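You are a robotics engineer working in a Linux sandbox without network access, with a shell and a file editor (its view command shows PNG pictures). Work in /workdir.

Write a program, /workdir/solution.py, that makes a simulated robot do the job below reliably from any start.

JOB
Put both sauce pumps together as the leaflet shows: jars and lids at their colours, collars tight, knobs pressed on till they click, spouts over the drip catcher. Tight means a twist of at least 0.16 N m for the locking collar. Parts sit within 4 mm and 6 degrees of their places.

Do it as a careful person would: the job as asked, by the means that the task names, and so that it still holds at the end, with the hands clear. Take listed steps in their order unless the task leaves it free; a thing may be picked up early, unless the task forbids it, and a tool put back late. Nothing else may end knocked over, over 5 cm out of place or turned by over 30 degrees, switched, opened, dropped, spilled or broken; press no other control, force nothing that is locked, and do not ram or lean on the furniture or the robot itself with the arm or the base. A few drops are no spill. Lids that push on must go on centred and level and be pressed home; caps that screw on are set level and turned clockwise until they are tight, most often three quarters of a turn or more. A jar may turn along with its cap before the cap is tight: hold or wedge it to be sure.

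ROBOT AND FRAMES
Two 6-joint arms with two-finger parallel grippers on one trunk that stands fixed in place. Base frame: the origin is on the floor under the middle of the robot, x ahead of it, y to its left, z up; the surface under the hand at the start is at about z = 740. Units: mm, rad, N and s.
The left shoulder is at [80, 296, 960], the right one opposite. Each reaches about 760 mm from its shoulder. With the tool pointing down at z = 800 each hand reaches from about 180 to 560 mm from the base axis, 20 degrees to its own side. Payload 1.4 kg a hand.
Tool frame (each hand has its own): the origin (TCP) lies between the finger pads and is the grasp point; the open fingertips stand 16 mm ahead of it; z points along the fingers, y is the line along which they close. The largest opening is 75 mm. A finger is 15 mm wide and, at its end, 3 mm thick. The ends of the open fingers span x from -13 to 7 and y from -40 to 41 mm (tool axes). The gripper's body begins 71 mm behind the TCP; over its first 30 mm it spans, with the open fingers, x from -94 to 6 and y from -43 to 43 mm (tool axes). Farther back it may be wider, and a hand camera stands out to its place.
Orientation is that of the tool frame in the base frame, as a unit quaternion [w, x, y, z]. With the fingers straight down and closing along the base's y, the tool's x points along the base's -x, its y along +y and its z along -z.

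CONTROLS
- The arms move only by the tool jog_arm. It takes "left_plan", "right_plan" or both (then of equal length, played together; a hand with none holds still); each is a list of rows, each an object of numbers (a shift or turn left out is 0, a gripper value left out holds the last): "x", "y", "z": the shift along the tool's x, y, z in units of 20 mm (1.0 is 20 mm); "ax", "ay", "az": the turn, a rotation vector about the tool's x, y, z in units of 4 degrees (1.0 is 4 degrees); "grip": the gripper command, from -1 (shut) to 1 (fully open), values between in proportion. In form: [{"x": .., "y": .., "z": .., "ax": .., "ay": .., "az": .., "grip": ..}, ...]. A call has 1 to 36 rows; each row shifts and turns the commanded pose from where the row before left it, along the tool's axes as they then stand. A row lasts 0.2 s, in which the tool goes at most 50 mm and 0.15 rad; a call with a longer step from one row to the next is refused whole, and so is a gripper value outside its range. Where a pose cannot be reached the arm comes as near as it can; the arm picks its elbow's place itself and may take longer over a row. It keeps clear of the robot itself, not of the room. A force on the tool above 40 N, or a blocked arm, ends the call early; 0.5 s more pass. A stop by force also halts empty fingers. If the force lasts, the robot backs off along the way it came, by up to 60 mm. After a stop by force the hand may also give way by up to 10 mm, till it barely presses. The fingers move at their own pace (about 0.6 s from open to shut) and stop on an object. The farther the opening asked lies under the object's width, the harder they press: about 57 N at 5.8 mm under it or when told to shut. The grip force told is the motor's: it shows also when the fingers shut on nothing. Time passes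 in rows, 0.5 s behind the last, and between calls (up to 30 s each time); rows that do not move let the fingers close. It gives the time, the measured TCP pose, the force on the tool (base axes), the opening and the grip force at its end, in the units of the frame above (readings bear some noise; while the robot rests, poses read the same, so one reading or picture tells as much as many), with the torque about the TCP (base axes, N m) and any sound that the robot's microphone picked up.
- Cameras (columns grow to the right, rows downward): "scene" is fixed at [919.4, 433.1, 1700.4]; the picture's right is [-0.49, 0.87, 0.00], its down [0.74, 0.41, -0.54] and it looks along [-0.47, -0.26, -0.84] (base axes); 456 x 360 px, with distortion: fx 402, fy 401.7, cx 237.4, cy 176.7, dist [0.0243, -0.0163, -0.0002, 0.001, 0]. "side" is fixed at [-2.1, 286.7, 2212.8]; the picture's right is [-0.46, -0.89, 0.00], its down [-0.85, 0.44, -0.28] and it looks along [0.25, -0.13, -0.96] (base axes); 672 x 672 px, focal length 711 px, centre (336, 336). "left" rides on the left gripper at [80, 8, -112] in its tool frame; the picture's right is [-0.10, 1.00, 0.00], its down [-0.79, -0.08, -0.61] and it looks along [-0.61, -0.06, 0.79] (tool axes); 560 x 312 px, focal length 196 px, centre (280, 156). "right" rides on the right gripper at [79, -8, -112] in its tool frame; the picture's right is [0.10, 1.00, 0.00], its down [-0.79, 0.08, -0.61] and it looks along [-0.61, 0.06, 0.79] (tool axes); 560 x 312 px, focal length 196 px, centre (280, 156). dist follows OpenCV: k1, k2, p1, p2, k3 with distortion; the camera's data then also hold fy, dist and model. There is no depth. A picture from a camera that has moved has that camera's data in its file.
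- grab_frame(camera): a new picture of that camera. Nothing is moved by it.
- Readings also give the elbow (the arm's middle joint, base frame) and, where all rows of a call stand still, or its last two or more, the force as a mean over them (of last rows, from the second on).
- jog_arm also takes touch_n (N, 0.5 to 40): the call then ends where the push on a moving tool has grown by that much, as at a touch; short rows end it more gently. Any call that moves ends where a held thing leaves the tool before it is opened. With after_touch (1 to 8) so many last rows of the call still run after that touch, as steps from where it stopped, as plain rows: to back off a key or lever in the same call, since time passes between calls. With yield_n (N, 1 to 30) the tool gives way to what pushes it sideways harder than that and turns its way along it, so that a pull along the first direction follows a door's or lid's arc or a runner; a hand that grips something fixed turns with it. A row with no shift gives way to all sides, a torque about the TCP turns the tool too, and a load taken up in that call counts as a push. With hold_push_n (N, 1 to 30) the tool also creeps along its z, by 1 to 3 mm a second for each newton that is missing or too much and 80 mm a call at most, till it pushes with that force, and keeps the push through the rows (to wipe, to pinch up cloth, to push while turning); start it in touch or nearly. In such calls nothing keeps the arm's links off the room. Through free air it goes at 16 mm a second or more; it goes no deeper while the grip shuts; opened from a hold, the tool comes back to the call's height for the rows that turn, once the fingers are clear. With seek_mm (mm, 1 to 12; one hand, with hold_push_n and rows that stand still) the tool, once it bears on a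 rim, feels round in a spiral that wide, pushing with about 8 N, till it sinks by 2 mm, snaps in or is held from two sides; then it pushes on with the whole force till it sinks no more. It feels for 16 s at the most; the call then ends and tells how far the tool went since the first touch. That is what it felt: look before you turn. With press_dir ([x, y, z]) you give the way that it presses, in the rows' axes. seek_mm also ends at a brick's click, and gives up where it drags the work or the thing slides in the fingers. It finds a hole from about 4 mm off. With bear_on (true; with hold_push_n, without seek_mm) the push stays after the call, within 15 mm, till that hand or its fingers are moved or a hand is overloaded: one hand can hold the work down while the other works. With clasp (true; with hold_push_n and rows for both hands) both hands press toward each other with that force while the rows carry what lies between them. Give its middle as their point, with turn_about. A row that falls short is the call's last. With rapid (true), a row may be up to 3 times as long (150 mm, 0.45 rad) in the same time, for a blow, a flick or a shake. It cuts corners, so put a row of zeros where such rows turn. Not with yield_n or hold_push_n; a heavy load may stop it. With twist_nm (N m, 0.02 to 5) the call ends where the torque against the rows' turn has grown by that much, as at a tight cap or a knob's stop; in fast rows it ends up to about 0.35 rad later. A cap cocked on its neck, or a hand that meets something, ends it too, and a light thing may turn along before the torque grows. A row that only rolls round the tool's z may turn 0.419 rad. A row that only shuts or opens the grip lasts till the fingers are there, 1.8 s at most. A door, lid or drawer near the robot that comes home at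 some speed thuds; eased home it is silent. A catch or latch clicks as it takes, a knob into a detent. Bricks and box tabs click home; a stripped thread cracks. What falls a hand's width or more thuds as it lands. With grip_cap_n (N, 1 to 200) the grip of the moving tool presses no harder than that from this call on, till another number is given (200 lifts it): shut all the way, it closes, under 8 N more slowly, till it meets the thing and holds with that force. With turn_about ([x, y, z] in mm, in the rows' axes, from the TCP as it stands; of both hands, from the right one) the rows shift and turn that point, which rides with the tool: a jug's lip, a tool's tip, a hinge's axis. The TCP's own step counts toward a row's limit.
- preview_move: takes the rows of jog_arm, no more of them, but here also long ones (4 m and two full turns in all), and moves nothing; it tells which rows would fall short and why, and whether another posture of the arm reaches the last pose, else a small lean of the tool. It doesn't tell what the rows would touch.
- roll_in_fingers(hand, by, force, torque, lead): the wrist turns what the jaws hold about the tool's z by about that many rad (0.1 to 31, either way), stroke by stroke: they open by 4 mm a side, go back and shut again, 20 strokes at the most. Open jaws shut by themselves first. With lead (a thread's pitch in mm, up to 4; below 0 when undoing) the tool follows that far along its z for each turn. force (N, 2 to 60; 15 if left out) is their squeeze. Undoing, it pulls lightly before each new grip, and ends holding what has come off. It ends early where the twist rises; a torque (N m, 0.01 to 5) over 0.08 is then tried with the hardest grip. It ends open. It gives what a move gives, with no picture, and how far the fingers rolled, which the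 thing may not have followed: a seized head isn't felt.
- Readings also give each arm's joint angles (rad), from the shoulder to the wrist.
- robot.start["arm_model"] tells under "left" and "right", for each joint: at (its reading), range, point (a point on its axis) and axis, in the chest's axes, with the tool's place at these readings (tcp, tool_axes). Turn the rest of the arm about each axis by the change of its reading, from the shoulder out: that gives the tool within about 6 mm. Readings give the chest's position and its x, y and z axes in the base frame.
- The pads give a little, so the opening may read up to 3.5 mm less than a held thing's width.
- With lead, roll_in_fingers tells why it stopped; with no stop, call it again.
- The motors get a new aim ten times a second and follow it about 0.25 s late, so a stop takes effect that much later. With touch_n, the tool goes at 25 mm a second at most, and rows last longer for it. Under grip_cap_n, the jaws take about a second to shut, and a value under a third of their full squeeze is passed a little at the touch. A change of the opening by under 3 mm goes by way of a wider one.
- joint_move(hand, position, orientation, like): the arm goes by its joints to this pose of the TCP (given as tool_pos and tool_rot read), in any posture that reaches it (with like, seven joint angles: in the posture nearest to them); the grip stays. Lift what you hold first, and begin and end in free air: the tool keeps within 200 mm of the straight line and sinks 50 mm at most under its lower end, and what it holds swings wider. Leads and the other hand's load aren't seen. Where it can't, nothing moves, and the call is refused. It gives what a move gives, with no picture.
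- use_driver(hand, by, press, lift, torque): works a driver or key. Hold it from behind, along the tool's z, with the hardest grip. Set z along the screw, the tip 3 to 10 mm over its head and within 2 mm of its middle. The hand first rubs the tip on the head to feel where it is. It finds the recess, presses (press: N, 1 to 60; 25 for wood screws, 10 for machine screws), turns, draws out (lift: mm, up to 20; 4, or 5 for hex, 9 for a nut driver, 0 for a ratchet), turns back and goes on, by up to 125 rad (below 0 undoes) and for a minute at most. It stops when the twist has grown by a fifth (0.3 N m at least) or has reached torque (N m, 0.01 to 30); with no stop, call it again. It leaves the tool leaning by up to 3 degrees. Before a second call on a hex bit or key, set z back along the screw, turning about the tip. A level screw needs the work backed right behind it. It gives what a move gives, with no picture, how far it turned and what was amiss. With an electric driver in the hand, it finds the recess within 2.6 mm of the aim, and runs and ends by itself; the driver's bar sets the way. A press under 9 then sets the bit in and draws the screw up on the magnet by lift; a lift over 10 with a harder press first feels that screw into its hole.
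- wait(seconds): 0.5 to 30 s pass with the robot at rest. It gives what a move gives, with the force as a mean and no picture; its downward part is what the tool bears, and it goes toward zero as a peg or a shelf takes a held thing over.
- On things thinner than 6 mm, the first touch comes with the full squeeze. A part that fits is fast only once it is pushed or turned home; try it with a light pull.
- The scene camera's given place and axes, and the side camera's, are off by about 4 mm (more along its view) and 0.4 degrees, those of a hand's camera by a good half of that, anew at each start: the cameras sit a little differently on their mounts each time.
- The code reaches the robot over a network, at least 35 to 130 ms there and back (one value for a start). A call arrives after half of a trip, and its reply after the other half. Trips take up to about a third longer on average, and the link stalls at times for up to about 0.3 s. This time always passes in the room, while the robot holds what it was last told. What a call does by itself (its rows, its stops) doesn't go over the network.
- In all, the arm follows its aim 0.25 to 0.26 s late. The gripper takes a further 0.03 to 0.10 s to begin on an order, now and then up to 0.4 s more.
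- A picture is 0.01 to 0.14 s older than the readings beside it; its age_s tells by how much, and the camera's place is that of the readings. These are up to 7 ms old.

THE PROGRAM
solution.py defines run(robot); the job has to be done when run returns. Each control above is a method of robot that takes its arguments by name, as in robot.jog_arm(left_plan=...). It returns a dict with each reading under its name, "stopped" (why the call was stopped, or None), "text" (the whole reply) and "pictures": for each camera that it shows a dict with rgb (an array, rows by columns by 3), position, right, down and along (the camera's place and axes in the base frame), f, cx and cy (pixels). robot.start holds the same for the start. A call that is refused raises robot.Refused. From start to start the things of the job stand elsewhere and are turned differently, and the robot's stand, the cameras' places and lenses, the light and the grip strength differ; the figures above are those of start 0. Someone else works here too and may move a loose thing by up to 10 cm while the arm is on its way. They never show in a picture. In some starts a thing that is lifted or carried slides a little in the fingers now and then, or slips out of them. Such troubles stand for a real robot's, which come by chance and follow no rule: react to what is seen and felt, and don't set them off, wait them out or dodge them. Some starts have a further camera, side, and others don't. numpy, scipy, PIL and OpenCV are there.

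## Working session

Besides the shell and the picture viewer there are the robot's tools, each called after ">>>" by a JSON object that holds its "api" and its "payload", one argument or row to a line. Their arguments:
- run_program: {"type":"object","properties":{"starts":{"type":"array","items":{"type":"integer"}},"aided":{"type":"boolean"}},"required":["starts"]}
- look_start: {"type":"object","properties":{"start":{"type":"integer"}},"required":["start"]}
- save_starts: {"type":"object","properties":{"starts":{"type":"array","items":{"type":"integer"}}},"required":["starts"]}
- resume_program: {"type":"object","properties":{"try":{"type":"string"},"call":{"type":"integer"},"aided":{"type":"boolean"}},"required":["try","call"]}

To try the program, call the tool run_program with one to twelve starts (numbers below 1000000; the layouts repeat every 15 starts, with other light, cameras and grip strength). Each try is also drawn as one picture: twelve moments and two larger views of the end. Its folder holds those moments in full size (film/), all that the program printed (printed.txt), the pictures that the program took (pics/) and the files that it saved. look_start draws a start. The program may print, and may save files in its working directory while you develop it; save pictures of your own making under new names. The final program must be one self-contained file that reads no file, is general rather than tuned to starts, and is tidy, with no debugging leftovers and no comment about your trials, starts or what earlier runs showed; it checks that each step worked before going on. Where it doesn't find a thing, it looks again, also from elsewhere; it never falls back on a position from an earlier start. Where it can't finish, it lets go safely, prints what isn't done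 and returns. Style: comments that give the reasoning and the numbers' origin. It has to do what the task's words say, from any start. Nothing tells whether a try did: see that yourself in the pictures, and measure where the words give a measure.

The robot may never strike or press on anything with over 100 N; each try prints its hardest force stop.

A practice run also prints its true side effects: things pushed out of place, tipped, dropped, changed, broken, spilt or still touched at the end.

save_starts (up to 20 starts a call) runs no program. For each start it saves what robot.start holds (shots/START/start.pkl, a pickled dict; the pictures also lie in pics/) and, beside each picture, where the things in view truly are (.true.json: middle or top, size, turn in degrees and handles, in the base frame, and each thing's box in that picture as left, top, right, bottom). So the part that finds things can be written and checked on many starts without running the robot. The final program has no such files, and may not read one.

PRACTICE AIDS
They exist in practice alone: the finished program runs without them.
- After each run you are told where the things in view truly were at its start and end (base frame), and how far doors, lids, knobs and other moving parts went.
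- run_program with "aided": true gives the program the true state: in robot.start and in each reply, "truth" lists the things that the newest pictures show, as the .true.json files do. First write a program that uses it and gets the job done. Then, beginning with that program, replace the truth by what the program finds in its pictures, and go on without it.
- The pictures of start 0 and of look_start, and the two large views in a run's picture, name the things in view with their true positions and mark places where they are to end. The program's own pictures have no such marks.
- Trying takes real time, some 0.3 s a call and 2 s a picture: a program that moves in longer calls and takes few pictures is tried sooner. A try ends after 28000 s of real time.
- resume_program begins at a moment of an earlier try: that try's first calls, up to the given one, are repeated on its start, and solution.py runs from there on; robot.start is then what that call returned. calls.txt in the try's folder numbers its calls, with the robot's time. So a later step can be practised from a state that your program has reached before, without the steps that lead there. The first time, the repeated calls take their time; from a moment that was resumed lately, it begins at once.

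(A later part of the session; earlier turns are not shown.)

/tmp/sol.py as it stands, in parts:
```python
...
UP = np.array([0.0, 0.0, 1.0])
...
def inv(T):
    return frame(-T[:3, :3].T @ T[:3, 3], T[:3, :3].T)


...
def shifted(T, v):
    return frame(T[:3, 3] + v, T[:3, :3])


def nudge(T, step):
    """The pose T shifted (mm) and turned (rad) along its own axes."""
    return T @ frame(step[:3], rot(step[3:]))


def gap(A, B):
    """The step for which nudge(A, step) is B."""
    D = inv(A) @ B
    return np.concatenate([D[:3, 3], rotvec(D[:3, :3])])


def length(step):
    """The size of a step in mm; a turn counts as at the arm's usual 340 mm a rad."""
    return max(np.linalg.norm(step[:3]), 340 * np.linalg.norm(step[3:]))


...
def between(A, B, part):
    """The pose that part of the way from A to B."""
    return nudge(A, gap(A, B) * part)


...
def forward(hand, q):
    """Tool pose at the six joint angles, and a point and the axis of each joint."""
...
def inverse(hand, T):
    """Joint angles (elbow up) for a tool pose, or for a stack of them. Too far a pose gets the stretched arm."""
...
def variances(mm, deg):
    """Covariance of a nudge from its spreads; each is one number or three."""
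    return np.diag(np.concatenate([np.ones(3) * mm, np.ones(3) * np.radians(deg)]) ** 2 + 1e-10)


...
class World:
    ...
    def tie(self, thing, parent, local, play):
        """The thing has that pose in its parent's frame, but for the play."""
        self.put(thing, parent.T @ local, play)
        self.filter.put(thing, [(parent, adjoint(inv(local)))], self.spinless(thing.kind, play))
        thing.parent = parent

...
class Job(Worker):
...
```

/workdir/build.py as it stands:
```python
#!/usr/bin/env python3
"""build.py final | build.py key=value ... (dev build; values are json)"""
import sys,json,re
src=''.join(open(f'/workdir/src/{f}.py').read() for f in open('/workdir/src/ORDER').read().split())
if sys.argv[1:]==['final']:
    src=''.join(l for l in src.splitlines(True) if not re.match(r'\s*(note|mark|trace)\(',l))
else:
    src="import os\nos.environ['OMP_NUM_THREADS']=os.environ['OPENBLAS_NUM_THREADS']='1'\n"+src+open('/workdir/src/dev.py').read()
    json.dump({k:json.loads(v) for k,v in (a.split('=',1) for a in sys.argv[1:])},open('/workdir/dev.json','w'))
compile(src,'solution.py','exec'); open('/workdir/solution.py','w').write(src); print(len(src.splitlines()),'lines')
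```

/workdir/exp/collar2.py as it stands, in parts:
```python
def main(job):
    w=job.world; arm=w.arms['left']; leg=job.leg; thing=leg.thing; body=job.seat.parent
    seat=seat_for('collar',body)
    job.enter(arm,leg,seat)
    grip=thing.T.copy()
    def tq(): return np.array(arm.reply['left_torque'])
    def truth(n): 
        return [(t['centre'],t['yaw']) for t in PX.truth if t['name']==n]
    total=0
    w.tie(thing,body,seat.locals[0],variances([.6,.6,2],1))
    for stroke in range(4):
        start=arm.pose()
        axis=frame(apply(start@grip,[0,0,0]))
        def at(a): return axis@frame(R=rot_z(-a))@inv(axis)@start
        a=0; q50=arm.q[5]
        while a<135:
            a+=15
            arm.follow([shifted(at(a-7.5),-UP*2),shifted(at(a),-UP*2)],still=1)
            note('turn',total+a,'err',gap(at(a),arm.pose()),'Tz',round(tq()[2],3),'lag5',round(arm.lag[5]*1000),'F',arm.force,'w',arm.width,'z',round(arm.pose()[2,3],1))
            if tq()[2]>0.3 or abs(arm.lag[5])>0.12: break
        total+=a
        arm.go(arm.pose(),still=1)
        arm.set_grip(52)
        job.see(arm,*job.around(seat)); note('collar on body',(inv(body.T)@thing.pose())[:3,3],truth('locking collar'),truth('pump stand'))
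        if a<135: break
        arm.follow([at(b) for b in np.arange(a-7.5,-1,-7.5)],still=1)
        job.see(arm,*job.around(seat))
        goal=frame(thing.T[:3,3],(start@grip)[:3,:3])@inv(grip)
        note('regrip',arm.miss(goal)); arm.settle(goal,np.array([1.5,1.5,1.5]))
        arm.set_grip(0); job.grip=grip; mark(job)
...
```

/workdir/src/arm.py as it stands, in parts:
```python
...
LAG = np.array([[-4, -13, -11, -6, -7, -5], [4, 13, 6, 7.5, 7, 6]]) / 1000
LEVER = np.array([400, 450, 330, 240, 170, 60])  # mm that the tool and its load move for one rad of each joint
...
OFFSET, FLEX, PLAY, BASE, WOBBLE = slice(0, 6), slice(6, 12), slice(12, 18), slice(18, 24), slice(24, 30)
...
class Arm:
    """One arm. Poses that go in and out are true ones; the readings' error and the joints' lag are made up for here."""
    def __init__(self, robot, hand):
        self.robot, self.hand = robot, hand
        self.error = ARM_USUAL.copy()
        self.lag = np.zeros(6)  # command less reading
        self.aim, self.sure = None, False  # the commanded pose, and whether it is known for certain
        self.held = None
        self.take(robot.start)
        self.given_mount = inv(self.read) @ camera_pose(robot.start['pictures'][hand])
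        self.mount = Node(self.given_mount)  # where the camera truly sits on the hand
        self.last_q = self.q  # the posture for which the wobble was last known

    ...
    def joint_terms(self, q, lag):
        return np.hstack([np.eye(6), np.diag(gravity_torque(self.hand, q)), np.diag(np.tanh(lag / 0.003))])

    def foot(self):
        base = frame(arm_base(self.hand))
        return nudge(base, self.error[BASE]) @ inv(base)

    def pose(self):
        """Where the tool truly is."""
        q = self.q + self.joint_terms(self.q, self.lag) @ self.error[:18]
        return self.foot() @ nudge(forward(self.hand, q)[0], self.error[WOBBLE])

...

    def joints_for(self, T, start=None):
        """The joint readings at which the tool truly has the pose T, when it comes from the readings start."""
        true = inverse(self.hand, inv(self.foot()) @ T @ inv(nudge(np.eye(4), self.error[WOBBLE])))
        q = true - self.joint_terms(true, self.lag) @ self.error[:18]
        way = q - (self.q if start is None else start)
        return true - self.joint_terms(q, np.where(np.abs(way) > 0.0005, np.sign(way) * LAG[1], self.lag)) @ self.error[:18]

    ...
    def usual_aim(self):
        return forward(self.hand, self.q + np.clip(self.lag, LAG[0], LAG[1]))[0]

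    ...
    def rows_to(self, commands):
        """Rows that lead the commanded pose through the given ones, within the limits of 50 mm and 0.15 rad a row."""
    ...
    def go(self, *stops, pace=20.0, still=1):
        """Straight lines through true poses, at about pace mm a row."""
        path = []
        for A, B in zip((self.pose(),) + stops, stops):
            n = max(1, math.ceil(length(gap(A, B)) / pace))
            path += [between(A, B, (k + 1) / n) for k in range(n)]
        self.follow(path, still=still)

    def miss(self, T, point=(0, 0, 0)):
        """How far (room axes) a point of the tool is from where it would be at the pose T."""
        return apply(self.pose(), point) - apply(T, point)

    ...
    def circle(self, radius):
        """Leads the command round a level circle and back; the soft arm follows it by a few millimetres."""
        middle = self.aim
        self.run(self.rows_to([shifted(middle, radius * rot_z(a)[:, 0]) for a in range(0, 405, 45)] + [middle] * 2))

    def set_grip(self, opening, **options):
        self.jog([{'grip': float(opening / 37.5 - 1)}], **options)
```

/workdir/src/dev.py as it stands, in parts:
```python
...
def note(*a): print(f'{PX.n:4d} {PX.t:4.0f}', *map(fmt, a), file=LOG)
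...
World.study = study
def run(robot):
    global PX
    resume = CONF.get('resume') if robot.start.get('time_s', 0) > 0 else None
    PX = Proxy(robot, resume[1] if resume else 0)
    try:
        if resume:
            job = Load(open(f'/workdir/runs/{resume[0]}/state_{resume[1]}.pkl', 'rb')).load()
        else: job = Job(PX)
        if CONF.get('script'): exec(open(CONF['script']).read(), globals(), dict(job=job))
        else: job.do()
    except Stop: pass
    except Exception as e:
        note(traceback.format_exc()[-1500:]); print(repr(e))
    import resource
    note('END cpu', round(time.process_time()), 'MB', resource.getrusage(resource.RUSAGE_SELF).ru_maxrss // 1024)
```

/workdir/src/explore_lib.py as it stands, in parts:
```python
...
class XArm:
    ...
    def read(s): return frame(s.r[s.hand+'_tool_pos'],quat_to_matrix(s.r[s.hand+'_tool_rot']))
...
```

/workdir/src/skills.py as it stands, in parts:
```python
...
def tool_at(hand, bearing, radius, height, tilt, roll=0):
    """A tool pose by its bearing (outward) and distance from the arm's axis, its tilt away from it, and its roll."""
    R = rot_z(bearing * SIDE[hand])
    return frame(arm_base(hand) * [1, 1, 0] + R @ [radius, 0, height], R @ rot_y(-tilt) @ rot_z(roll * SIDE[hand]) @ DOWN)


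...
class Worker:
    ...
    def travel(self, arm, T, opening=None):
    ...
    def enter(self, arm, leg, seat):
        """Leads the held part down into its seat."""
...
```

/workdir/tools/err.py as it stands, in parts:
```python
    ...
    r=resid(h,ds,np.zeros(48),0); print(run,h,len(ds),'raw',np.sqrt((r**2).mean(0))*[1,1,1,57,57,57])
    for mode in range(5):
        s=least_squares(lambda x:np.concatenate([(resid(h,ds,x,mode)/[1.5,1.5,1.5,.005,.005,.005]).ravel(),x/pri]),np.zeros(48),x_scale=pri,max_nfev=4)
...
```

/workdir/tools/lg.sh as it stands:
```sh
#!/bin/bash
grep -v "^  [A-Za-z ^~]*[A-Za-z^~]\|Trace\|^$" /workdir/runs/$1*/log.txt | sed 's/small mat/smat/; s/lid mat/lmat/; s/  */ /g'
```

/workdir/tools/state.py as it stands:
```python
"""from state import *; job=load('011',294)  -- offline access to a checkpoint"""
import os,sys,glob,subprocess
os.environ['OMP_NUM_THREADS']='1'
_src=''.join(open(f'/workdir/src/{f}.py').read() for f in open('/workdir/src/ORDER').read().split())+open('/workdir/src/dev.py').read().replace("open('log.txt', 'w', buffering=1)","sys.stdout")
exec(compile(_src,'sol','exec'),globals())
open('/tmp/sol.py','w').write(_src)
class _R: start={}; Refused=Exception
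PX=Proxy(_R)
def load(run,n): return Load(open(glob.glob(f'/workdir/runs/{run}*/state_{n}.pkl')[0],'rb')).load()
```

```bash
cd /workdir; tools/lg.sh 015 | grep -v "fit"; ls runs/015_start6/looks | tr '\n' ' '
```

```text
 381 564 over [-0. -0.3 3.1]
 382 566 sank 53 [0.4 0.8 1.1] [-0.7 -0.3 1.2]
 383 568 sank -4 [ 1.7 -0.9 4.7] [1.2 0.2 4.6]
 384 569 turn 15 err [0.2 0.2 0.3][-0.1 0.2 -0.2] Tz 0.07 lag5 -7 F [-3.4 1. 1. ] w 39.10 z 867.70
 385 570 turn 30 err [0.2 0.2 0.3][-0.1 0.3 -0.2] Tz 0.06 lag5 -8 F [-2.3 1.3 1. ] w 39.10 z 867.70
 386 572 turn 45 err [ 0.6 0.6 -0.3][ 0.1 0.5 -0.3] Tz 0.10 lag5 -7 F [-1.8 1.6 1.4] w 39.10 z 868.30
 387 573 turn 60 err [ 2. 0.8 -0. ][-0. 0.3 0.1] Tz 0.05 lag5 -4 F [-2.9 1.7 1.9] w 39.10 z 867.90
 388 574 turn 75 err [1. 0.4 0.6][-0.1 0.5 -0.2] Tz 0.07 lag5 -8 F [-0.3 1.9 3.1] w 39.10 z 867.40
 389 575 turn 90 err [1.2 0.2 0.5][0.1 0.4 0.1] Tz 0.08 lag5 -3 F [0.2 2.2 1.8] w 39.10 z 867.40
 390 576 turn 105 err [ 1.8 -0.3 0.2][0.3 0.1 0.3] Tz 0.09 lag5 0 F [ 3.6 -1.2 1.7] w 39.10 z 867.70
 391 577 turn 120 err [ 1.3 -1. 0.1][0.2 0.3 0.2] Tz 0.09 lag5 -3 F [2.4 0.7 0.7] w 39.10 z 867.80
 392 579 turn 135 err [ 1.4 -1.3 0.4][ 0.4 0.4 -0.2] Tz 0.04 lag5 -8 F [ 4.4 -1. 1.7] w 39.10 z 867.50
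 395 580 collar on body [ 0.4 20.5 95.8] [([377.0, 185.0, 857.0], 24.0), ([303.0, -346.0, 749.0], -44.0)] [([327.0, 135.0, 766.0], -89.0)]
 397 585 regrip [ 0.4 -4.4 1.4]
 400 590 MARK 14 cpu 6
 401 591 turn 150 err [0.4 0.2 0.4][-0.2 0.3 0.2] Tz 0.06 lag5 -1 F [-0.3 -1. 2.1] w 39.90 z 867.20
 402 592 turn 165 err [ 0.6 0.8 -0. ][-0. 0.8 0. ] Tz 0.07 lag5 0 F [-1. -0.2 0.2] w 39.90 z 867.60
 403 593 turn 180 err [1.9 0.5 0.5][ 0.2 0.5 -0.1] Tz 0.07 lag5 -6 F [-3.4 1.4 0.5] w 39.90 z 867.10
 404 594 turn 195 err [1.9 0.3 0.7][-0.1 0.5 0.1] Tz 0.06 lag5 -5 F [-4. 1.7 0.4] w 39.90 z 866.90
 405 596 turn 210 err [2.1 0.1 0.8][-0.2 0.5 0.1] Tz 0.09 lag5 -5 F [-3. 1. 1.5] w 39.90 z 866.70
 406 597 turn 225 err [1.8 0.1 0.9][-0. 0.5 -0.2] Tz 0.07 lag5 -8 F [-2.8 1.4 0.3] w 39.90 z 866.60
 407 598 turn 240 err [1.9 0. 0.7][ 0.1 0.3 -0. ] Tz 0.06 lag5 -4 F [ 2.3 -0.6 0.7] w 39.90 z 866.90
 408 599 turn 255 err [1.6 0. 0.7][ 0.1 0.3 -0.4] Tz 0.04 lag5 -10 F [2.7 0.1 0.8] w 39.90 z 866.80
 409 600 turn 270 err [ 1.8 -0. 1. ][-0. 0.2 -0. ] Tz 0.07 lag5 -4 F [2.6 0.1 1.2] w 39.90 z 866.50
 412 602 collar on body [ 0.3 20.1 95.8] [([377.0, 185.0, 856.0], -111.0), ([303.0, -346.0, 749.0], -44.0)] [([327.0, 135.0, 766.0], -89.0)]
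 414 607 regrip [-1.2 -2.4 1.3]
 418 612 MARK 14 cpu 7
 419 613 turn 285 err [0.2 0.5 0.4][-0.1 0.2 0.1] Tz 0.09 lag5 -2 F [-3.1 0.5 0.9] w 39.10 z 867.00
 420 614 turn 300 err [0.3 0.9 0.4][ 0. 0.2 -0.3] Tz 0.06 lag5 -8 F [-2.4 1.8 1.3] w 39.10 z 867.00
 421 616 turn 315 err [1. 0.9 0.8][-0. -0. 0.1] Tz 0.07 lag5 -4 F [-3.3 2.3 1.4] w 39.10 z 866.60
 422 617 turn 330 err [1.2 1. 0.7][-0.3 0.3 0.1] Tz 0.08 lag5 -4 F [-1.9 0.5 1.1] w 39.10 z 866.70
 423 618 turn 345 err [0.7 1.1 0.5][-0.3 0.6 -0.1] Tz 0.08 lag5 -5 F [-3.6 3. 1.8] w 39.10 z 866.90
 424 619 turn 360 err [2.1 0.9 0.7][-0.3 0.3 -0.2] Tz 0.08 lag5 -8 F [-2.1 1. 0.3] w 39.10 z 866.70
 425 620 turn 375 err [1.9 0.6 0.7][-0.2 0.4 -0.2] Tz 0.06 lag5 -7 F [ 2.9 -1.1 -0.4] w 39.10 z 866.70
 426 622 turn 390 err [2.2 0.8 1. ][0. 0.3 0.1] Tz 0.05 lag5 -1 F [ 3. -0.1 1.2] w 39.10 z 866.30
 427 623 turn 405 err [2.2 0.5 1.1][-0. 0.5 -0.2] Tz 0.07 lag5 -6 F [ 3. -0.1 1.8] w 39.10 z 866.30
 430 625 collar on body [-0.1 19.8 95.5] [([377.0, 185.0, 855.0], 115.0), ([303.0, -346.0, 749.0], -44.0)] [([327.0, 135.0, 766.0], -89.0)]
 432 630 regrip [-1.3 -4.6 1.1]
 434 632 MARK 14 cpu 7
 435 634 turn 420 err [0.5 0.4 0.2][-0.2 0.1 -0.3] Tz 0.06 lag5 -10 F [-2.3 1.2 -0.4] w 39.90 z 866.10
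 436 635 turn 435 err [0.7 0.6 0.4][-0.2 0.1 -0.4] Tz 0.05 lag5 -13 F [-2. 0.9 -0.8] w 39.90 z 865.90
 437 636 turn 450 err [0.4 0.4 0.3][-0.4 0.4 -0.2] Tz 0.04 lag5 -8 F [-2.5 -0.3 0.8] w 39.90 z 866.00
 438 637 turn 465 err [1.1 0.9 0.3][-0. 0.3 -0.1] Tz 0.06 lag5 -6 F [-3.2 1.7 0.2] w 39.90 z 866.00
 439 638 turn 480 err [1.3 0.8 0.4][ 0.1 0.1 -0.2] Tz 0.07 lag5 -7 F [-1.8 1.8 2.3] w 39.90 z 865.90
 440 640 turn 495 err [1.2 0.1 0.2][-0.2 0.6 0. ] Tz 0.08 lag5 -6 F [-0.6 1.4 1.9] w 39.90 z 866.00
 441 641 turn 510 err [1. 0.1 0.5][-0.2 0.4 0.1] Tz 0.08 lag5 -5 F [-1.5 2.1 1.5] w 39.90 z 865.80
 442 642 turn 525 err [1.3 0.2 0.7][-0.1 0.2 -0. ] Tz 0.05 lag5 -5 F [ 3.2 -0.4 0.7] w 39.90 z 865.50
 443 643 turn 540 err [1.4 0.2 0.8][-0.1 0.2 0. ] Tz 0.03 lag5 -4 F [2.7 0.6 0.6] w 39.90 z 865.50
 446 645 collar on body [-0.1 19.9 95.2] [([377.0, 186.0, 855.0], -20.0), ([303.0, -346.0, 749.0], -44.0)] [([327.0, 135.0, 766.0], -89.0)]
 448 650 regrip [-1.9 -3.9 -0.3]
 450 653 MARK 14 cpu 8
 450 653 END cpu 8 MB 82
378.pkl 380.pkl 395.pkl 397.pkl 412.pkl 414.pkl 430.pkl 432.pkl 446.pkl 448.pkl 
```

```bash
cd /workdir; python3 - <<'E'
s=open('src/dev.py').read()
s=s.replace("def run(robot):",'''_follow = Arm.follow
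LAGS = open('lags.txt', 'w', buffering=1) if 'start' in os.getcwd() else None
def follow(self, path, *a, **k):
    q0, l0 = self.q.copy(), self.lag.copy()
    Q = [self.joints_for(T) for T in path[-3:]]
    _follow(self, path, *a, **k)
    print(json.dumps(dict(n=PX.n, hand=self.hand, held=bool(self.held), rows=len(path), q0=q0.tolist(), l0=l0.tolist(), goal=[q.tolist() for q in Q], q=self.q.tolist(), lag=self.lag.tolist())), file=LAGS)
Arm.follow = follow
def run(robot):''')
open('src/dev.py','w').write(s)
s=open('exp/collar2.py').read()
s=s.replace("    job.enter(arm,leg,seat)\n    grip=thing.T.copy()\n","    grip=job.grip\n").replace("    w.tie(thing,body,seat.locals[0],variances([.6,.6,2],1))\n","").replace("total=0","total=540").replace("range(4)","range(5)")
s=s.replace("if tq()[2]>0.3 or abs(arm.lag[5])>0.12","if abs(tq()[2])>0.35 or abs(arm.lag[5])>0.12")
open('exp/collar3.py','w').write(s)
E
./build.py resume='["015_start6",450]' script='"/workdir/exp/collar3.py"'
```

```text
2182 lines
```

>>> {"api": "resume_program", "payload": {
  "try": "015_start6",
  "call": 450,
  "aided": true
}}

```text
start 6: the program ran to its end; ended at 740 s after 68 calls; force stops 0; side effects: none; picture: runs/016_start6/film.png
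truly, at the start (base frame, mm): pump stand middle [402.0, 169.0, 766.0], turned -90.0 degrees; drip catcher middle [261.0, 534.0, 757.0], turned -95.0 degrees; red sauce jar middle [358.0, 491.0, 790.0], turned -95.0 degrees; pump body middle [486.0, 604.0, 800.0], turned -23.0 degrees; red jar lid middle [291.0, 371.0, 764.0], turned -95.0 degrees; valve ball middle [491.0, -247.0, 755.0], turned -66.0 degrees; pump spring middle [451.0, -105.0, 770.0], turned 59.0 degrees; pump plunger middle [500.0, -5.0, 792.0], turned -90.0 degrees; pump spout middle [561.0, -181.0, 752.0], turned -167.0 degrees; yellow sauce jar middle [365.0, 583.0, 790.0], turned -95.0 degrees; pump body middle [497.0, 485.0, 800.0], turned 167.0 degrees; yellow jar lid middle [434.0, 360.0, 764.0], turned -95.0 degrees; valve ball middle [426.0, -11.0, 755.0], turned -84.0 degrees; pump spring middle [212.0, -165.0, 762.0], turned -80.0 degrees; pump plunger middle [500.0, -75.0, 792.0], turned -90.0 degrees; pump spout middle [406.0, -314.0, 748.0], turned -55.0 degrees
truly, at the end (base frame, mm): pump stand middle [327.0, 135.0, 766.0], turned -89.0 degrees; drip catcher middle [267.0, 133.0, 756.0], turned -89.0 degrees; red sauce jar middle [357.0, 186.0, 790.0], turned 90.0 degrees; pump body middle [357.0, 186.0, 804.0], turned -91.0 degrees; red jar lid middle [357.0, 186.0, 837.0], turned -92.0 degrees; pump plunger middle [379.0, 84.0, 867.0], turned 132.0 degrees; pump spout middle [561.0, -181.0, 752.0], turned -166.0 degrees; yellow sauce jar middle [359.0, 85.0, 790.0], turned 91.0 degrees; pump body middle [359.0, 84.0, 804.0], turned -89.0 degrees; yellow jar lid middle [359.0, 84.0, 837.0], turned -88.0 degrees; pump plunger middle [376.0, 186.0, 867.0], turned -71.0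 degrees; pump spout middle [406.0, -314.0, 748.0], turned -55.0 degrees; locking collar middle [377.0, 186.0, 852.0], turned 157.0 degrees; pump knob middle [403.0, -173.0, 760.0], turned -60.0 degrees; locking collar middle [303.0, -346.0, 749.0], turned -44.0 degrees; pump knob middle [358.0, -247.0, 760.0], turned 46.0 degrees
```

```bash
cd /workdir; tools/lg.sh 016 | grep -v "fit"; ls runs/016_start6/looks | tr '\n' ' '
```

```text
 451 657 turn 555 err [0.3 0.1 0.5][-0.3 0.3 -0.1] Tz 0.07 lag5 -6 F [-1.7 0.4 0. ] w 39.10 z 865.60
 452 658 turn 570 err [0.7 0.4 0.4][ 0.2 0.4 -0.3] Tz 0.07 lag5 -8 F [-2.2 0.3 0.8] w 39.10 z 865.60
 453 659 turn 585 err [1.3 0.4 0.5][-0.1 0.5 0.2] Tz 0.06 lag5 -2 F [-2.7 1.6 0.9] w 39.10 z 865.50
 454 660 turn 600 err [1.3 0.3 0.5][-0.1 0.3 0.1] Tz 0.07 lag5 -4 F [-3.1 1.2 -0.5] w 39.10 z 865.50
 455 661 turn 615 err [1.6 0.3 0.6][-0.1 0.4 0. ] Tz 0.07 lag5 -5 F [-3.6 1.5 1.1] w 39.10 z 865.40
 456 662 turn 630 err [1.9 0.4 0.8][-0.1 0.4 0. ] Tz 0.06 lag5 -4 F [-1.9 0.5 0.7] w 39.10 z 865.20
 457 664 turn 645 err [1.7 0.3 0.8][-0. 0.6 -0.1] Tz 0.07 lag5 -6 F [-4.3 2.9 0.8] w 39.10 z 865.20
 458 665 turn 660 err [1.7 0.5 1. ][0.1 0.5 0.1] Tz 0.02 lag5 -1 F [ 2.7 -0.8 0.4] w 39.10 z 865.00
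 459 666 turn 675 err [1.8 0.1 1.2][-0.1 0.4 -0.1] Tz 0.05 lag5 -6 F [2.9 0.1 0.8] w 39.10 z 864.80
 462 668 collar on body [-0.4 20. 95.1] [([377.0, 186.0, 854.0], -155.0), ([303.0, -346.0, 749.0], -44.0)] [([327.0, 135.0, 766.0], -89.0)]
 464 673 regrip [-1.4 -3.6 0.2]
 466 675 MARK 14 cpu 4
 467 676 turn 690 err [0.8 0.1 0.7][ 0. 0.3 -0.3] Tz 0.03 lag5 -9 F [-1.7 0.6 -0.4] w 39.50 z 865.80
 468 678 turn 705 err [0.8 0.1 0.7][ 0. 0.2 -0.1] Tz 0.06 lag5 -7 F [-4.1 2.3 -0.4] w 39.50 z 865.70
 469 679 turn 720 err [1.2 0.6 0.9][-0.1 0.2 -0. ] Tz 0.09 lag5 -6 F [-4.5 2.9 -0.4] w 39.50 z 865.60
 470 680 turn 735 err [1.1 0.6 0.9][-0. 0.3 -0.1] Tz 0.05 lag5 -5 F [-2.6 1. 0.6] w 39.50 z 865.50
 471 681 turn 750 err [1.5 0.4 1. ][-0.1 0.6 0.2] Tz 0.01 lag5 -2 F [-4.9 2.8 1.1] w 39.50 z 865.40
 472 682 turn 765 err [1.9 0.2 0.8][-0.1 0.5 0.2] Tz 0.02 lag5 -2 F [-2.3 1.1 0.3] w 39.50 z 865.60
 473 684 turn 780 err [1.6 0.3 0.9][-0.1 0.4 -0.2] Tz 0.06 lag5 -8 F [ 0.3 0.4 -1.4] w 39.50 z 865.50
 474 685 turn 795 err [1.8 0.5 1. ][ 0.1 0.3 -0.1] Tz 0.05 lag5 -4 F [ 3.7 -1.2 1.1] w 39.50 z 865.40
 475 686 turn 810 err [ 1.7 -0. 1.2][-0. 0.4 -0. ] Tz 0.07 lag5 -5 F [2.4 0.1 0.2] w 39.50 z 865.20
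 478 688 collar on body [-0.8 20.1 94.8] [([377.0, 186.0, 853.0], 70.0), ([303.0, -346.0, 749.0], -44.0)] [([327.0, 135.0, 766.0], -89.0)]
 480 693 regrip [-2.2 -3.8 0.4]
 482 696 MARK 14 cpu 4
 483 697 turn 825 err [0.2 0.4 0.1][-0.2 0.2 -0. ] Tz 0.05 lag5 -5 F [-1.2 -0.1 0.9] w 39.50 z 866.10
 484 698 turn 840 err [0.5 0.6 0.3][-0.1 0.5 0. ] Tz 0.05 lag5 -2 F [-3.2 -0.2 1. ] w 39.50 z 865.90
 485 699 turn 855 err [1.2 0.4 0.5][-0.1 0.2 0.2] Tz 0.09 lag5 -3 F [-3.4 1. 1.3] w 39.50 z 865.70
 486 700 turn 870 err [1.1 0.4 0.6][-0. 0.3 -0.2] Tz 0.03 lag5 -9 F [-0.9 0.8 0.6] w 39.50 z 865.60
 487 702 turn 885 err [1.3 0.2 0.8][ 0. 0.4 -0.1] Tz 0.03 lag5 -6 F [-0.2 1.4 2.5] w 39.50 z 865.40
 488 703 turn 900 err [1.7 0. 0.9][-0. 0.3 -0.2] Tz 0.04 lag5 -8 F [-2.6 1.8 1.4] w 39.50 z 865.30
 489 704 turn 915 err [1.5 0.1 0.9][ 0.1 0.6 -0. ] Tz 0.06 lag5 -4 F [-0.7 1.4 1.7] w 39.50 z 865.40
 490 705 turn 930 err [1.8 0. 0.8][0.1 0.2 0.1] Tz 0.03 lag5 -2 F [ 2.9 -0.8 1.9] w 39.50 z 865.40
 491 706 turn 945 err [ 1.3 -0.1 0.8][ 0.1 0.5 -0.2] Tz 0.08 lag5 -7 F [ 1.6 -0.2 1.1] w 39.50 z 865.40
 494 709 collar on body [-1.2 20. 94.8] [([377.0, 186.0, 852.0], -64.0), ([303.0, -346.0, 749.0], -44.0)] [([327.0, 135.0, 766.0], -89.0)]
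 496 714 regrip [-1.8 -4.8 -0.4]
 498 716 MARK 14 cpu 5
 499 718 turn 960 err [0.8 0. 0.3][-0.1 0.4 -0.1] Tz 0.07 lag5 -6 F [-2.9 1.7 0.7] w 39.50 z 865.80
 500 719 turn 975 err [ 1. -0.1 0.4][-0.2 0.2 0.1] Tz 0.06 lag5 -5 F [-2.9 1.7 0.5] w 39.50 z 865.70
 501 720 turn 990 err [ 0.9 -0.1 0.3][ 0.1 0.3 -0.7] Tz 0.05 lag5 -16 F [-2.2 1.7 0.8] w 39.50 z 865.80
 502 721 turn 1005 err [ 0.8 -0.4 0.6][ 0.2 0.4 -0.1] Tz 0.09 lag5 -7 F [-2.9 0.9 1.8] w 39.50 z 865.50
 503 722 turn 1020 err [ 1. -0.7 0.7][ 0.1 0.2 -0.1] Tz 0.07 lag5 -8 F [-2.4 2.4 1.8] w 39.50 z 865.40
 504 724 turn 1035 err [ 0.9 -0.6 0.7][ 0.3 0.4 -0.1] Tz 0.08 lag5 -6 F [-2.9 0.8 0.7] w 39.50 z 865.50
 505 725 turn 1050 err [ 1.2 -1. 0.9][ 0.4 0.3 -0. ] Tz 0.09 lag5 -5 F [-3.2 1.7 0.5] w 39.50 z 865.20
 506 726 turn 1065 err [ 0.7 -0.8 0.7][ 0.3 0. -0.7] Tz 0.14 lag5 -14 F [1.1 0.5 0.6] w 39.50 z 865.40
 507 727 turn 1080 err [ 0.4 -0.9 0.9][ 0.2 -0. -1.7] Tz 0.32 lag5 -32 F [ 2.6 -0.9 0.6] w 39.50 z 865.20
 510 729 collar on body [-1.5 19.7 94.7] [([376.0, 186.0, 852.0], 163.0), ([303.0, -346.0, 749.0], -44.0)] [([327.0, 135.0, 766.0], -89.0)]
 512 734 regrip [-0.7 -2.7 -0.4]
 514 737 MARK 14 cpu 6
 515 738 turn 1095 err [ 0.6 -0.8 0.4][-0.8 0. -5.2] Tz 1.07 lag5 -98 F [-3.4 -0.8 1.9] w 39.90 z 865.80
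 518 740 collar on body [ 0.3 19.9 94.2] [([377.0, 186.0, 852.0], 157.0), ([303.0, -346.0, 749.0], -44.0)] [([327.0, 135.0, 766.0], -89.0)]
 518 740 END cpu 6 MB 82
462.pkl 464.pkl 478.pkl 480.pkl 494.pkl 496.pkl 510.pkl 512.pkl 518.pkl 
```

```bash
cd /workdir
cat > /tmp/t.py <<'E'
import json,numpy as np,sys,glob
np.set_printoptions(precision=0,suppress=True,linewidth=200)
for l in open(glob.glob(f'runs/{sys.argv[1]}*/lags.txt')[0]):
    d=json.loads(l)
    if d['held'] and len(sys.argv)<3 or d['rows']==2: continue
    g=np.array(d['goal']); q=np.array(d['q'])
    print(d['n'],d['hand'][0],d['rows'],'way',(g[-1]-d['q0'])*1e3,'last',(g[-1]-g[-2])*1e3 if len(g)>1 else '','err',(q-g[-1])*1e3,'lag',np.array(d['lag'])*1e3)
E
python3 /tmp/t.py 016
```

```text
460 l 1 way [ 0.  0. -0.  0. -0.  0.] last  err [-1. -5.  6. -5. -2. -3.] lag [ 9. -8.  4. -7. -8. -3.]
463 l 18 way [-188. -126.  179.  -31.   27. 2182.] last [ -0. -18.  25.  -4.  -1. 131.] err [10. -1. -2.  2. -2. -2.] lag [ -1. -12.   8.  -8.  -7.   8.]
465 l 1 way [-11.  -4.   6.  -7.  -0.  -3.] last  err [-1.  6. -6.  4. -1. -6.] lag [ -6. -14.  12. -14.  -7.   2.]
476 l 1 way [ 0.  0.  0.  0. -0.  0.] last  err [ 0. -1.  2. -1.  0.  0.] lag [  7.  -7.   4. -11. -13.  -5.]
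479 l 18 way [-196. -135.  191.  -40.   17. 2176.] last [ -0. -19.  26.  -6.  -1. 131.] err [10. -2. -1.  1. -3. -9.] lag [ -1. -11.   7.  -7.  -6.  15.]
481 l 1 way [-12.  -2.   5.  -8.   3.   3.] last  err [ 1.  4. -5.  3.  1.  1.] lag [ -8. -13.  10. -13.   4.   8.]
492 l 1 way [-0.  0.  0.  0. -0.  0.] last  err [ 0. -5.  7. -6. -0. -2.] lag [ 8. -5.  3. -6. -7. -6.]
495 l 18 way [-191. -135.  193.  -43.   21. 2181.] last [ -0. -18.  25.  -5.  -1. 131.] err [ 8.  2. -3.  3. -4. -5.] lag [  1. -15.   9.  -9.  -5.  11.]
497 l 1 way [-15.  -5.   5.  -6.   3.  -4.] last  err [ 2.  0.  0.  1.  2. -1.] lag [ -7. -13.   7. -10.   3.  -3.]
508 l 1 way [-0.  0.  0.  0. -0.  0.] last  err [ 1. -1.  1. -0.  0.  1.] lag [  7.  -9.  10. -12.  -4. -11.]
511 l 18 way [-193. -137.  196.  -44.   24. 2154.] last [ -0. -18.  25.  -5.  -0. 131.] err [ 7. -1.  2. -1. -6. -4.] lag [  2. -12.   4.  -5.  -3.  10.]
513 l 1 way [-7. -7.  7. -5.  4.  3.] last  err [-3.  1. -1. -0.  1. -6.] lag [ -3. -11.   5.  -6.   5.  10.]
516 l 1 way [-0.  0.  0.  0. -0. -0.] last  err [-0. -0. -0.  1.  0. 10.] lag [  3.  15.  -7. -11.   5. -20.]
```

```bash
cd /workdir; cat > exp/servo2.py <<'E'
def follow2(self, path, rate=0.005, still=1, dead=0.3, share=1.0):
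    def links(T):
        true = inverse(self.hand, inv(self.foot()) @ T @ inv(nudge(np.eye(4), self.error[WOBBLE])))
        q = true - self.joint_terms(true, np.zeros(6)) @ self.error[:18]
        return true - self.joint_terms(q, np.zeros(6)) @ self.error[:18]
    play=self.error[PLAY]
    at=self.q+play*np.tanh(self.lag/0.003)
    lead=inverse(self.hand,self.aim)-at
    usual=share*(LAG-play*np.tanh(LAG/0.003))
    want=lead.copy(); commands=[]
    for T in path:
        way=links(T)-at
        moving=np.abs(way)*LEVER>np.where(way*want>0,0.0,dead)
        want=np.where(moving,np.where(way>0,usual[1],usual[0]),want)
        at=at+way*moving
        limit=np.maximum(rate,np.abs(way))
        lead=lead+np.clip(want-lead,-limit,limit)
        commands.append(forward(self.hand,at+lead)[0])
    while np.abs(want-lead).max()>1e-6:
        lead=lead+np.clip(want-lead,-rate,rate)
        commands.append(forward(self.hand,at+lead)[0])
    self.run(self.rows_to(commands)+[{'x':0.0}]*still)
def main(job,follow2):
    w=job.world; rng=np.random.default_rng(1)
    arm=w.arms['left']; arm.go(shifted(arm.pose(),UP*90))
    for hand,T0 in (('left',tool_at('left',-25,350,960,15)),('right',tool_at('right',-40,480,930,30,-20))):
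        arm=w.arms[hand]; job.travel(arm,T0)
        R={}
        for k in range(36):
            mode=k%3
            T=shifted(T0,rng.uniform(-8,8,3)); A=arm.pose(); out=[]
            path=[between(A,T,(i+1)/3) for i in range(3)]
            if mode==0: arm.follow(path,still=1)
            else: follow2(arm,path,rate=(.005,.0025)[mode-1])
            out.append(arm.miss(T))
            for _ in range(2):
                if mode==0: arm.follow([T],share=.75,still=2)
                else: follow2(arm,[T],rate=(.005,.0025)[mode-1],still=1)
                out.append(arm.miss(T))
            R.setdefault(mode,[]).append(out)
        for m,r in R.items():
            r=np.array(r); note(hand,m,'lateral rms',np.sqrt((r[...,:2]**2).sum(-1).mean(0)).round(2).tolist(),'z rms',np.sqrt((r[...,2]**2).mean(0)).round(2).tolist(),'mean',r.mean((0,1)))
main(job,follow2)
E
./build.py resume='["015_start6",450]' script='"/workdir/exp/servo2.py"'; sed -i 's/arm=w.arms\[.left.\]; arm.go/arm=w.arms["left"]; arm.set_grip(55); arm.go/' exp/servo2.py
```

```text
2182 lines
```

>>> {"api": "resume_program", "payload": {
  "try": "015_start6",
  "call": 450,
  "aided": true
}}

```text
start 6: the program ran to its end; ended at 1018 s after 221 calls; force stops 0; side effects: none; picture: runs/017_start6/film.png
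truly, at the start (base frame, mm): pump stand middle [402.0, 169.0, 766.0], turned -90.0 degrees; drip catcher middle [261.0, 534.0, 757.0], turned -95.0 degrees; red sauce jar middle [358.0, 491.0, 790.0], turned -95.0 degrees; pump body middle [486.0, 604.0, 800.0], turned -23.0 degrees; red jar lid middle [291.0, 371.0, 764.0], turned -95.0 degrees; valve ball middle [491.0, -247.0, 755.0], turned -66.0 degrees; pump spring middle [451.0, -105.0, 770.0], turned 59.0 degrees; pump plunger middle [500.0, -5.0, 792.0], turned -90.0 degrees; pump spout middle [561.0, -181.0, 752.0], turned -167.0 degrees; yellow sauce jar middle [365.0, 583.0, 790.0], turned -95.0 degrees; pump body middle [497.0, 485.0, 800.0], turned 167.0 degrees; yellow jar lid middle [434.0, 360.0, 764.0], turned -95.0 degrees; valve ball middle [426.0, -11.0, 755.0], turned -84.0 degrees; pump spring middle [212.0, -165.0, 762.0], turned -80.0 degrees; pump plunger middle [500.0, -75.0, 792.0], turned -90.0 degrees; pump spout middle [406.0, -314.0, 748.0], turned -55.0 degrees
truly, at the end (base frame, mm): pump stand middle [327.0, 135.0, 766.0], turned -89.0 degrees; drip catcher middle [267.0, 133.0, 756.0], turned -89.0 degrees; red sauce jar middle [357.0, 186.0, 790.0], turned 90.0 degrees; pump body middle [356.0, 186.0, 804.0], turned -90.0 degrees; red jar lid middle [356.0, 186.0, 837.0], turned -91.0 degrees; pump plunger middle [379.0, 84.0, 867.0], turned 132.0 degrees; pump spout middle [561.0, -181.0, 752.0], turned -166.0 degrees; yellow sauce jar middle [359.0, 85.0, 790.0], turned 91.0 degrees; pump body middle [359.0, 84.0, 804.0], turned -89.0 degrees; yellow jar lid middle [359.0, 84.0, 837.0], turned -88.0 degrees; pump plunger middle [376.0, 187.0, 867.0], turned -70.0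 degrees; pump spout middle [406.0, -314.0, 748.0], turned -55.0 degrees; locking collar middle [376.0, 186.0, 855.0], turned -20.0 degrees; pump knob middle [403.0, -173.0, 760.0], turned -60.0 degrees; locking collar middle [303.0, -346.0, 749.0], turned -44.0 degrees; pump knob middle [358.0, -247.0, 760.0], turned 46.0 degrees
```

```bash
cd /workdir; tools/lg.sh 017 | grep -v "fit"
```

```text
 561 841 left 0 lateral rms [1.09, 0.98, 1.15] z rms [1.03, 0.89, 1.29] mean [-0.1 0.1 0. ]
 561 841 left 1 lateral rms [0.92, 0.93, 1.02] z rms [1.22, 1.03, 0.74] mean [ 0.2 -0. 0.5]
 561 841 left 2 lateral rms [1.48, 1.42, 1.07] z rms [0.73, 1.07, 0.8] mean [-0.1 0.2 0.1]
 671 1018 right 0 lateral rms [1.72, 1.45, 1.16] z rms [3.04, 2.58, 2.54] mean [ 0.2 -0.7 -2.2]
 671 1018 right 1 lateral rms [2.38, 1.75, 1.72] z rms [4.52, 4.09, 3.87] mean [ 0.6 -1.4 -3.6]
 671 1018 right 2 lateral rms [3.3, 1.65, 1.59] z rms [3.55, 3.78, 3.54] mean [ 1. -1.4 -3.3]
 671 1018 END cpu 5 MB 79
```

```bash
cd /workdir; python3 /tmp/t.py 017 all | grep " r " | head -24 | sed 's/last.*err/err/'
```

```text
563 r 13 way [-1089.   328.  -216.  -660.   -13.   299.] err [ 0.  3.  5.  3. -4.  0.] lag [ -4.  10. -16.  -9.  -3.   6.]
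564 r 3 way [ 25.  12. -12. -11.  14.  16.] err [ 5.  4. -3. -2.  7.  6.] lag [ -1.   7. -13.  -7.   0.  -1.]
565 r 1 way [-11.  -6.   3.   2.  -6.  -7.] err [ 5.  5. -1.  0.  4.  4.] lag [ -8. -15.   6.   6.  -9.  -7.]
566 r 1 way [-5. -5.  1. -0. -4. -4.] err [ 0.  6. -3.  6.  1.  2.] lag [ -8. -21.   9.  -0. -10.  -9.]
573 r 3 way [-24.   3. -12.   3. -14. -19.] err [ 1.  6.  2. -0.  1.  0.] lag [ -8.   5. -13.   8. -11.  -6.]
574 r 1 way [-1. -8. -2.  1. -1. -0.] err [-0.  5. -2.  1. -0.  0.] lag [ -8. -15. -11.   6. -11.  -6.]
575 r 1 way [-0. -5.  3. -2.  0. -0.] err [-0.  6.  1. -3. -1.  0.] lag [ -7. -21.   3.  -1. -11.  -6.]
582 r 3 way [ -1. -28.  34. -19.  -6.  -7.] err [ 2.  5. -3.  5.  6.  2.] lag [ -7. -24.   9. -11. -13.  -7.]
583 r 1 way [-2. -5.  3. -5. -6. -2.] err [ 1. -1.  4. -7. -1.  1.] lag [ -8. -23.   6.  -4. -11.  -8.]
584 r 1 way [-1.  3. -4.  7.  1. -1.] err [-1.  0.  5. -3.  2. -1.] lag [ -7.  10. -13.   8.   4.  -6.]
591 r 3 way [ -2. -31.  24.  -4.  -1.  -1.] err [ 2.  9.  4. -6.  2.  1.] lag [ -8. -22.   4.  -2.  -9.  -5.]
592 r 1 way [-2. -9. -4.  6. -2. -1.] err [ 1.  3.  2. -2.  1.  1.] lag [ -9. -25. -10.   8.  -9.  -6.]
593 r 1 way [-1. -3. -2.  2. -1. -1.] err [ 1. -2.  2. -1. -1. -1.] lag [ -9. -23. -12.   9.  -9.  -4.]
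600 r 3 way [-21.  16. -46.  23.  -7.  -8.] err [-1.  9. -1. -1.  5. -0.] lag [ -7.   4. -10.   8. -11.  -3.]
601 r 1 way [  0. -11.   1.   1.  -5.   0.] err [ 4. 11. -2.  1. -2.  2.] lag [ -1. -20.   7.   8.  -9.  -5.]
602 r 1 way [ -3. -11.   2.  -1.   2.  -2.] err [ 1.  4.  6. -4.  3.  1.] lag [ -4. -24.   1.  -0.   3.  -4.]
609 r 3 way [ 10. -28.  10.  12.   3.   7.] err [ 2.  8. -6.  1.  4.  8.] lag [  2. -28.  12.   6.   3.  -2.]
610 r 1 way [-8. -8.  6. -1. -4. -8.] err [ 3. -3.  6. -3.  1.  5.] lag [ -6. -23.   6.  -2.  -7.  -9.]
611 r 1 way [-3.  4. -6.  3. -1. -5.] err [ 1.  4.  6. -3.  3. -1.] lag [ -7.   6. -14.   8.  -9.  -9.]
618 r 3 way [-16.   3.  15. -21.  -8. -11.] err [-0.  9. -3.  1. -1.  2.] lag [-6.  2.  9. -7. -7. -6.]
619 r 1 way [  0. -11.   3.  -1.   1.  -2.] err [ 0.  9.  8. -7.  2.  2.] lag [ -6. -18.   2.  -0. -10.  -7.]
620 r 1 way [-0. -9. -8.  8. -1. -2.] err [ 0.  3.  6. -5. -1. -4.] lag [ -6. -21. -14.  10.  -8.  -3.]
627 r 3 way [ 17. -10.  33. -25.   5.  11.] err [ 3.  1.  8. -6.  5.  8.] lag [  1. -20.  -2.   0.   2.  -2.]
628 r 1 way [-9. -1. -8.  7. -4. -8.] err [ 5. -0.  9. -5.  5.  6.] lag [ -8. -19. -17.  10. -10. -10.]
```

```bash
cd /workdir; python3 - <<'E'
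s=open('src/arm.py').read()
s=s.replace("""        self.lag = np.zeros(6)  # command less reading
""","""        self.lag = np.zeros(6)  # command less reading
        self.usual = LAG.copy()  # the lags that this arm has shown of late; they change with posture and load
""")
s=s.replace("np.clip(self.lag, LAG[0], LAG[1]))[0]","np.clip(self.lag, *self.usual))[0]")
old=s[s.index("    def joints_for"):s.index("    def jog")]
new='''    def joints_for(self, T):
        """The joint readings at which the tool truly has the pose T, but for the joints' play."""
        true = inverse(self.hand, inv(self.foot()) @ T @ inv(nudge(np.eye(4), self.error[WOBBLE])))
        q = true - self.joint_terms(true, np.zeros(6)) @ self.error[:18]
        return true - self.joint_terms(q, np.zeros(6)) @ self.error[:18]

    def play(self, lag):
        return self.error[PLAY] * np.tanh(lag / 0.003)

'''
s=s.replace(old,new)
old=s[s.index("    def follow"):s.index("    def miss")]
new='''    def follow(self, path, opening=None, still=0, share=1.0, touching=False):
        """Goes through true tool poses, one to a row. Each command leads by the lag that its joint will have; a joint
        is not turned back for less than 0.3 mm. The lags that show at the end of a free move are learnt."""
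        lag = np.clip(self.lag, *(self.usual + [[-0.004], [0.004]]))
        middle, first = self.usual.mean(0), self.q
        at, sense, commands = self.q + self.play(self.lag), np.sign(lag - middle), []
        for T in path:
            way = self.joints_for(T) - at
            moving = np.abs(way) * LEVER > np.where(way * sense > 0, 0.1, 0.3)
            at, sense = at + way * moving, np.where(moving, np.sign(way), sense)
            lag = np.where(moving, middle + share * sense * (self.usual[1] - middle), lag)
            commands.append(forward(self.hand, at + lag - self.play(lag))[0])
        rows = self.rows_to(commands) + [{'x': 0.0} for _ in range(still)]
        if opening is not None:
            rows[0]['grip'] = float(opening / 37.5 - 1)
        self.run(rows)
        if still and not touching:
            surplus = self.lag - np.where(sense > 0, self.usual[1], self.usual[0])
            news = np.clip(surplus, -0.012, 0.012) * ((np.abs(self.q - first) > 0.004) | (surplus * sense > 0))
            self.usual = np.clip(self.usual + news * np.where([sense < 0, sense > 0], 0.45, 0.2), LAG - 0.018, LAG + 0.018)

    def go(self, *stops, pace=20.0, still=1, touching=False):
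        """Straight lines through true poses, at about pace mm a row."""
        path = []
        for A, B in zip((self.pose(),) + stops, stops):
            n = max(1, math.ceil(length(gap(A, B)) / pace))
            path += [between(A, B, (k + 1) / n) for k in range(n)]
        self.follow(path, still=still, touching=touching)

'''
s=s.replace(old,new)
open('src/arm.py','w').write(s)
s=open('src/dev.py').read()
s=s.replace("        else: job = Job(PX)\n","            for arm in job.world.arms.values(): arm.__dict__.setdefault('usual', LAG.copy())\n        else: job = Job(PX)\n")
open('src/dev.py','w').write(s)
E
cat > exp/servo3.py <<'E'
def main(job):
    w=job.world; rng=np.random.default_rng(1)
    arm=w.arms["left"]; arm.set_grip(55); arm.go(shifted(arm.pose(),UP*90))
    for hand,T0 in (('left',tool_at('left',-25,350,960,15)),('right',tool_at('right',-40,480,930,30,-20))):
        arm=w.arms[hand]; job.travel(arm,T0)
        R={}
        for k in range(30):
            mode=k%2
            T=shifted(T0,rng.uniform(-8,8,3)); A=arm.pose(); out=[]
            arm.follow([between(A,T,(i+1)/3) for i in range(3)],still=1)
            out.append(arm.miss(T))
            for _ in range(2):
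                arm.follow([T],share=(1,.8)[mode],still=2)
                out.append(arm.miss(T))
            R.setdefault(mode,[]).append(out)
        note((arm.usual*1e3).round())
        for m,r in R.items():
            r=np.array(r); note(hand,m,'lateral rms',np.sqrt((r[...,:2]**2).sum(-1).mean(0)).round(2).tolist(),'z rms',np.sqrt((r[...,2]**2).mean(0)).round(2).tolist(),'mean',r.mean((0,1)))
main(job)
E
./build.py resume='["015_start6",450]' script='"/workdir/exp/servo3.py"'
```

```text
2189 lines
```

>>> {"api": "resume_program", "payload": {
  "try": "015_start6",
  "call": 450,
  "aided": true
}}

```text
start 6: the program ran to its end; ended at 893 s after 185 calls; force stops 0; side effects: none; picture: runs/018_start6/film.png
truly, at the start (base frame, mm): pump stand middle [402.0, 169.0, 766.0], turned -90.0 degrees; drip catcher middle [261.0, 534.0, 757.0], turned -95.0 degrees; red sauce jar middle [358.0, 491.0, 790.0], turned -95.0 degrees; pump body middle [486.0, 604.0, 800.0], turned -23.0 degrees; red jar lid middle [291.0, 371.0, 764.0], turned -95.0 degrees; valve ball middle [491.0, -247.0, 755.0], turned -66.0 degrees; pump spring middle [451.0, -105.0, 770.0], turned 59.0 degrees; pump plunger middle [500.0, -5.0, 792.0], turned -90.0 degrees; pump spout middle [561.0, -181.0, 752.0], turned -167.0 degrees; yellow sauce jar middle [365.0, 583.0, 790.0], turned -95.0 degrees; pump body middle [497.0, 485.0, 800.0], turned 167.0 degrees; yellow jar lid middle [434.0, 360.0, 764.0], turned -95.0 degrees; valve ball middle [426.0, -11.0, 755.0], turned -84.0 degrees; pump spring middle [212.0, -165.0, 762.0], turned -80.0 degrees; pump plunger middle [500.0, -75.0, 792.0], turned -90.0 degrees; pump spout middle [406.0, -314.0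, 748.0], turned -55.0 degrees
truly, at the end (base frame, mm): pump stand middle [327.0, 135.0, 766.0], turned -89.0 degrees; drip catcher middle [267.0, 133.0, 756.0], turned -89.0 degrees; red sauce jar middle [357.0, 186.0, 790.0], turned 90.0 degrees; pump body middle [356.0, 186.0, 804.0], turned -90.0 degrees; red jar lid middle [356.0, 186.0, 837.0], turned -91.0 degrees; pump plunger middle [379.0, 84.0, 867.0], turned 132.0 degrees; pump spout middle [561.0, -181.0, 752.0], turned -166.0 degrees; yellow sauce jar middle [359.0, 85.0, 790.0], turned 91.0 degrees; pump body middle [359.0, 84.0, 804.0], turned -89.0 degrees; yellow jar lid middle [359.0, 84.0, 837.0], turned -88.0 degrees; pump plunger middle [376.0, 187.0, 867.0], turned -70.0 degrees; pump spout middle [406.0, -314.0, 748.0], turned -55.0 degrees; locking collar middle [376.0, 186.0, 855.0], turned -20.0 degrees; pump knob middle [403.0, -173.0, 760.0], turned -60.0 degrees; locking collar middle [303.0, -346.0, 749.0], turned -44.0 degrees; pump knob middle [358.0, -247.0, 760.0], turned 46.0 degrees
```

```bash
cd /workdir; tools/lg.sh 018 | grep -v "fit"
```

```text
 543 775 [[ -4. -11. -14. -4. -3. -1.]
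 [ 5. 11. -0. 11. 8. 7.]]
 543 775 left 0 lateral rms [0.92, 0.91, 0.98] z rms [0.78, 0.68, 0.66] mean [-0.1 0. -0.1]
 543 775 left 1 lateral rms [0.9, 0.59, 0.59] z rms [0.85, 0.76, 0.85] mean [ 0.1 -0. -0. ]
 635 893 [[ -8. -22. -14. 2. -10. -11.]
 [ 1. 7. 1. 12. 3. 2.]]
 635 893 right 0 lateral rms [1.42, 1.23, 1.39] z rms [1.4, 1.34, 1.23] mean [ 0.1 -0.1 -0.3]
 635 893 right 1 lateral rms [1.31, 1.08, 0.97] z rms [1.17, 0.92, 1.11] mean [-0.1 0.2 0. ]
 635 893 END cpu 5 MB 81
```

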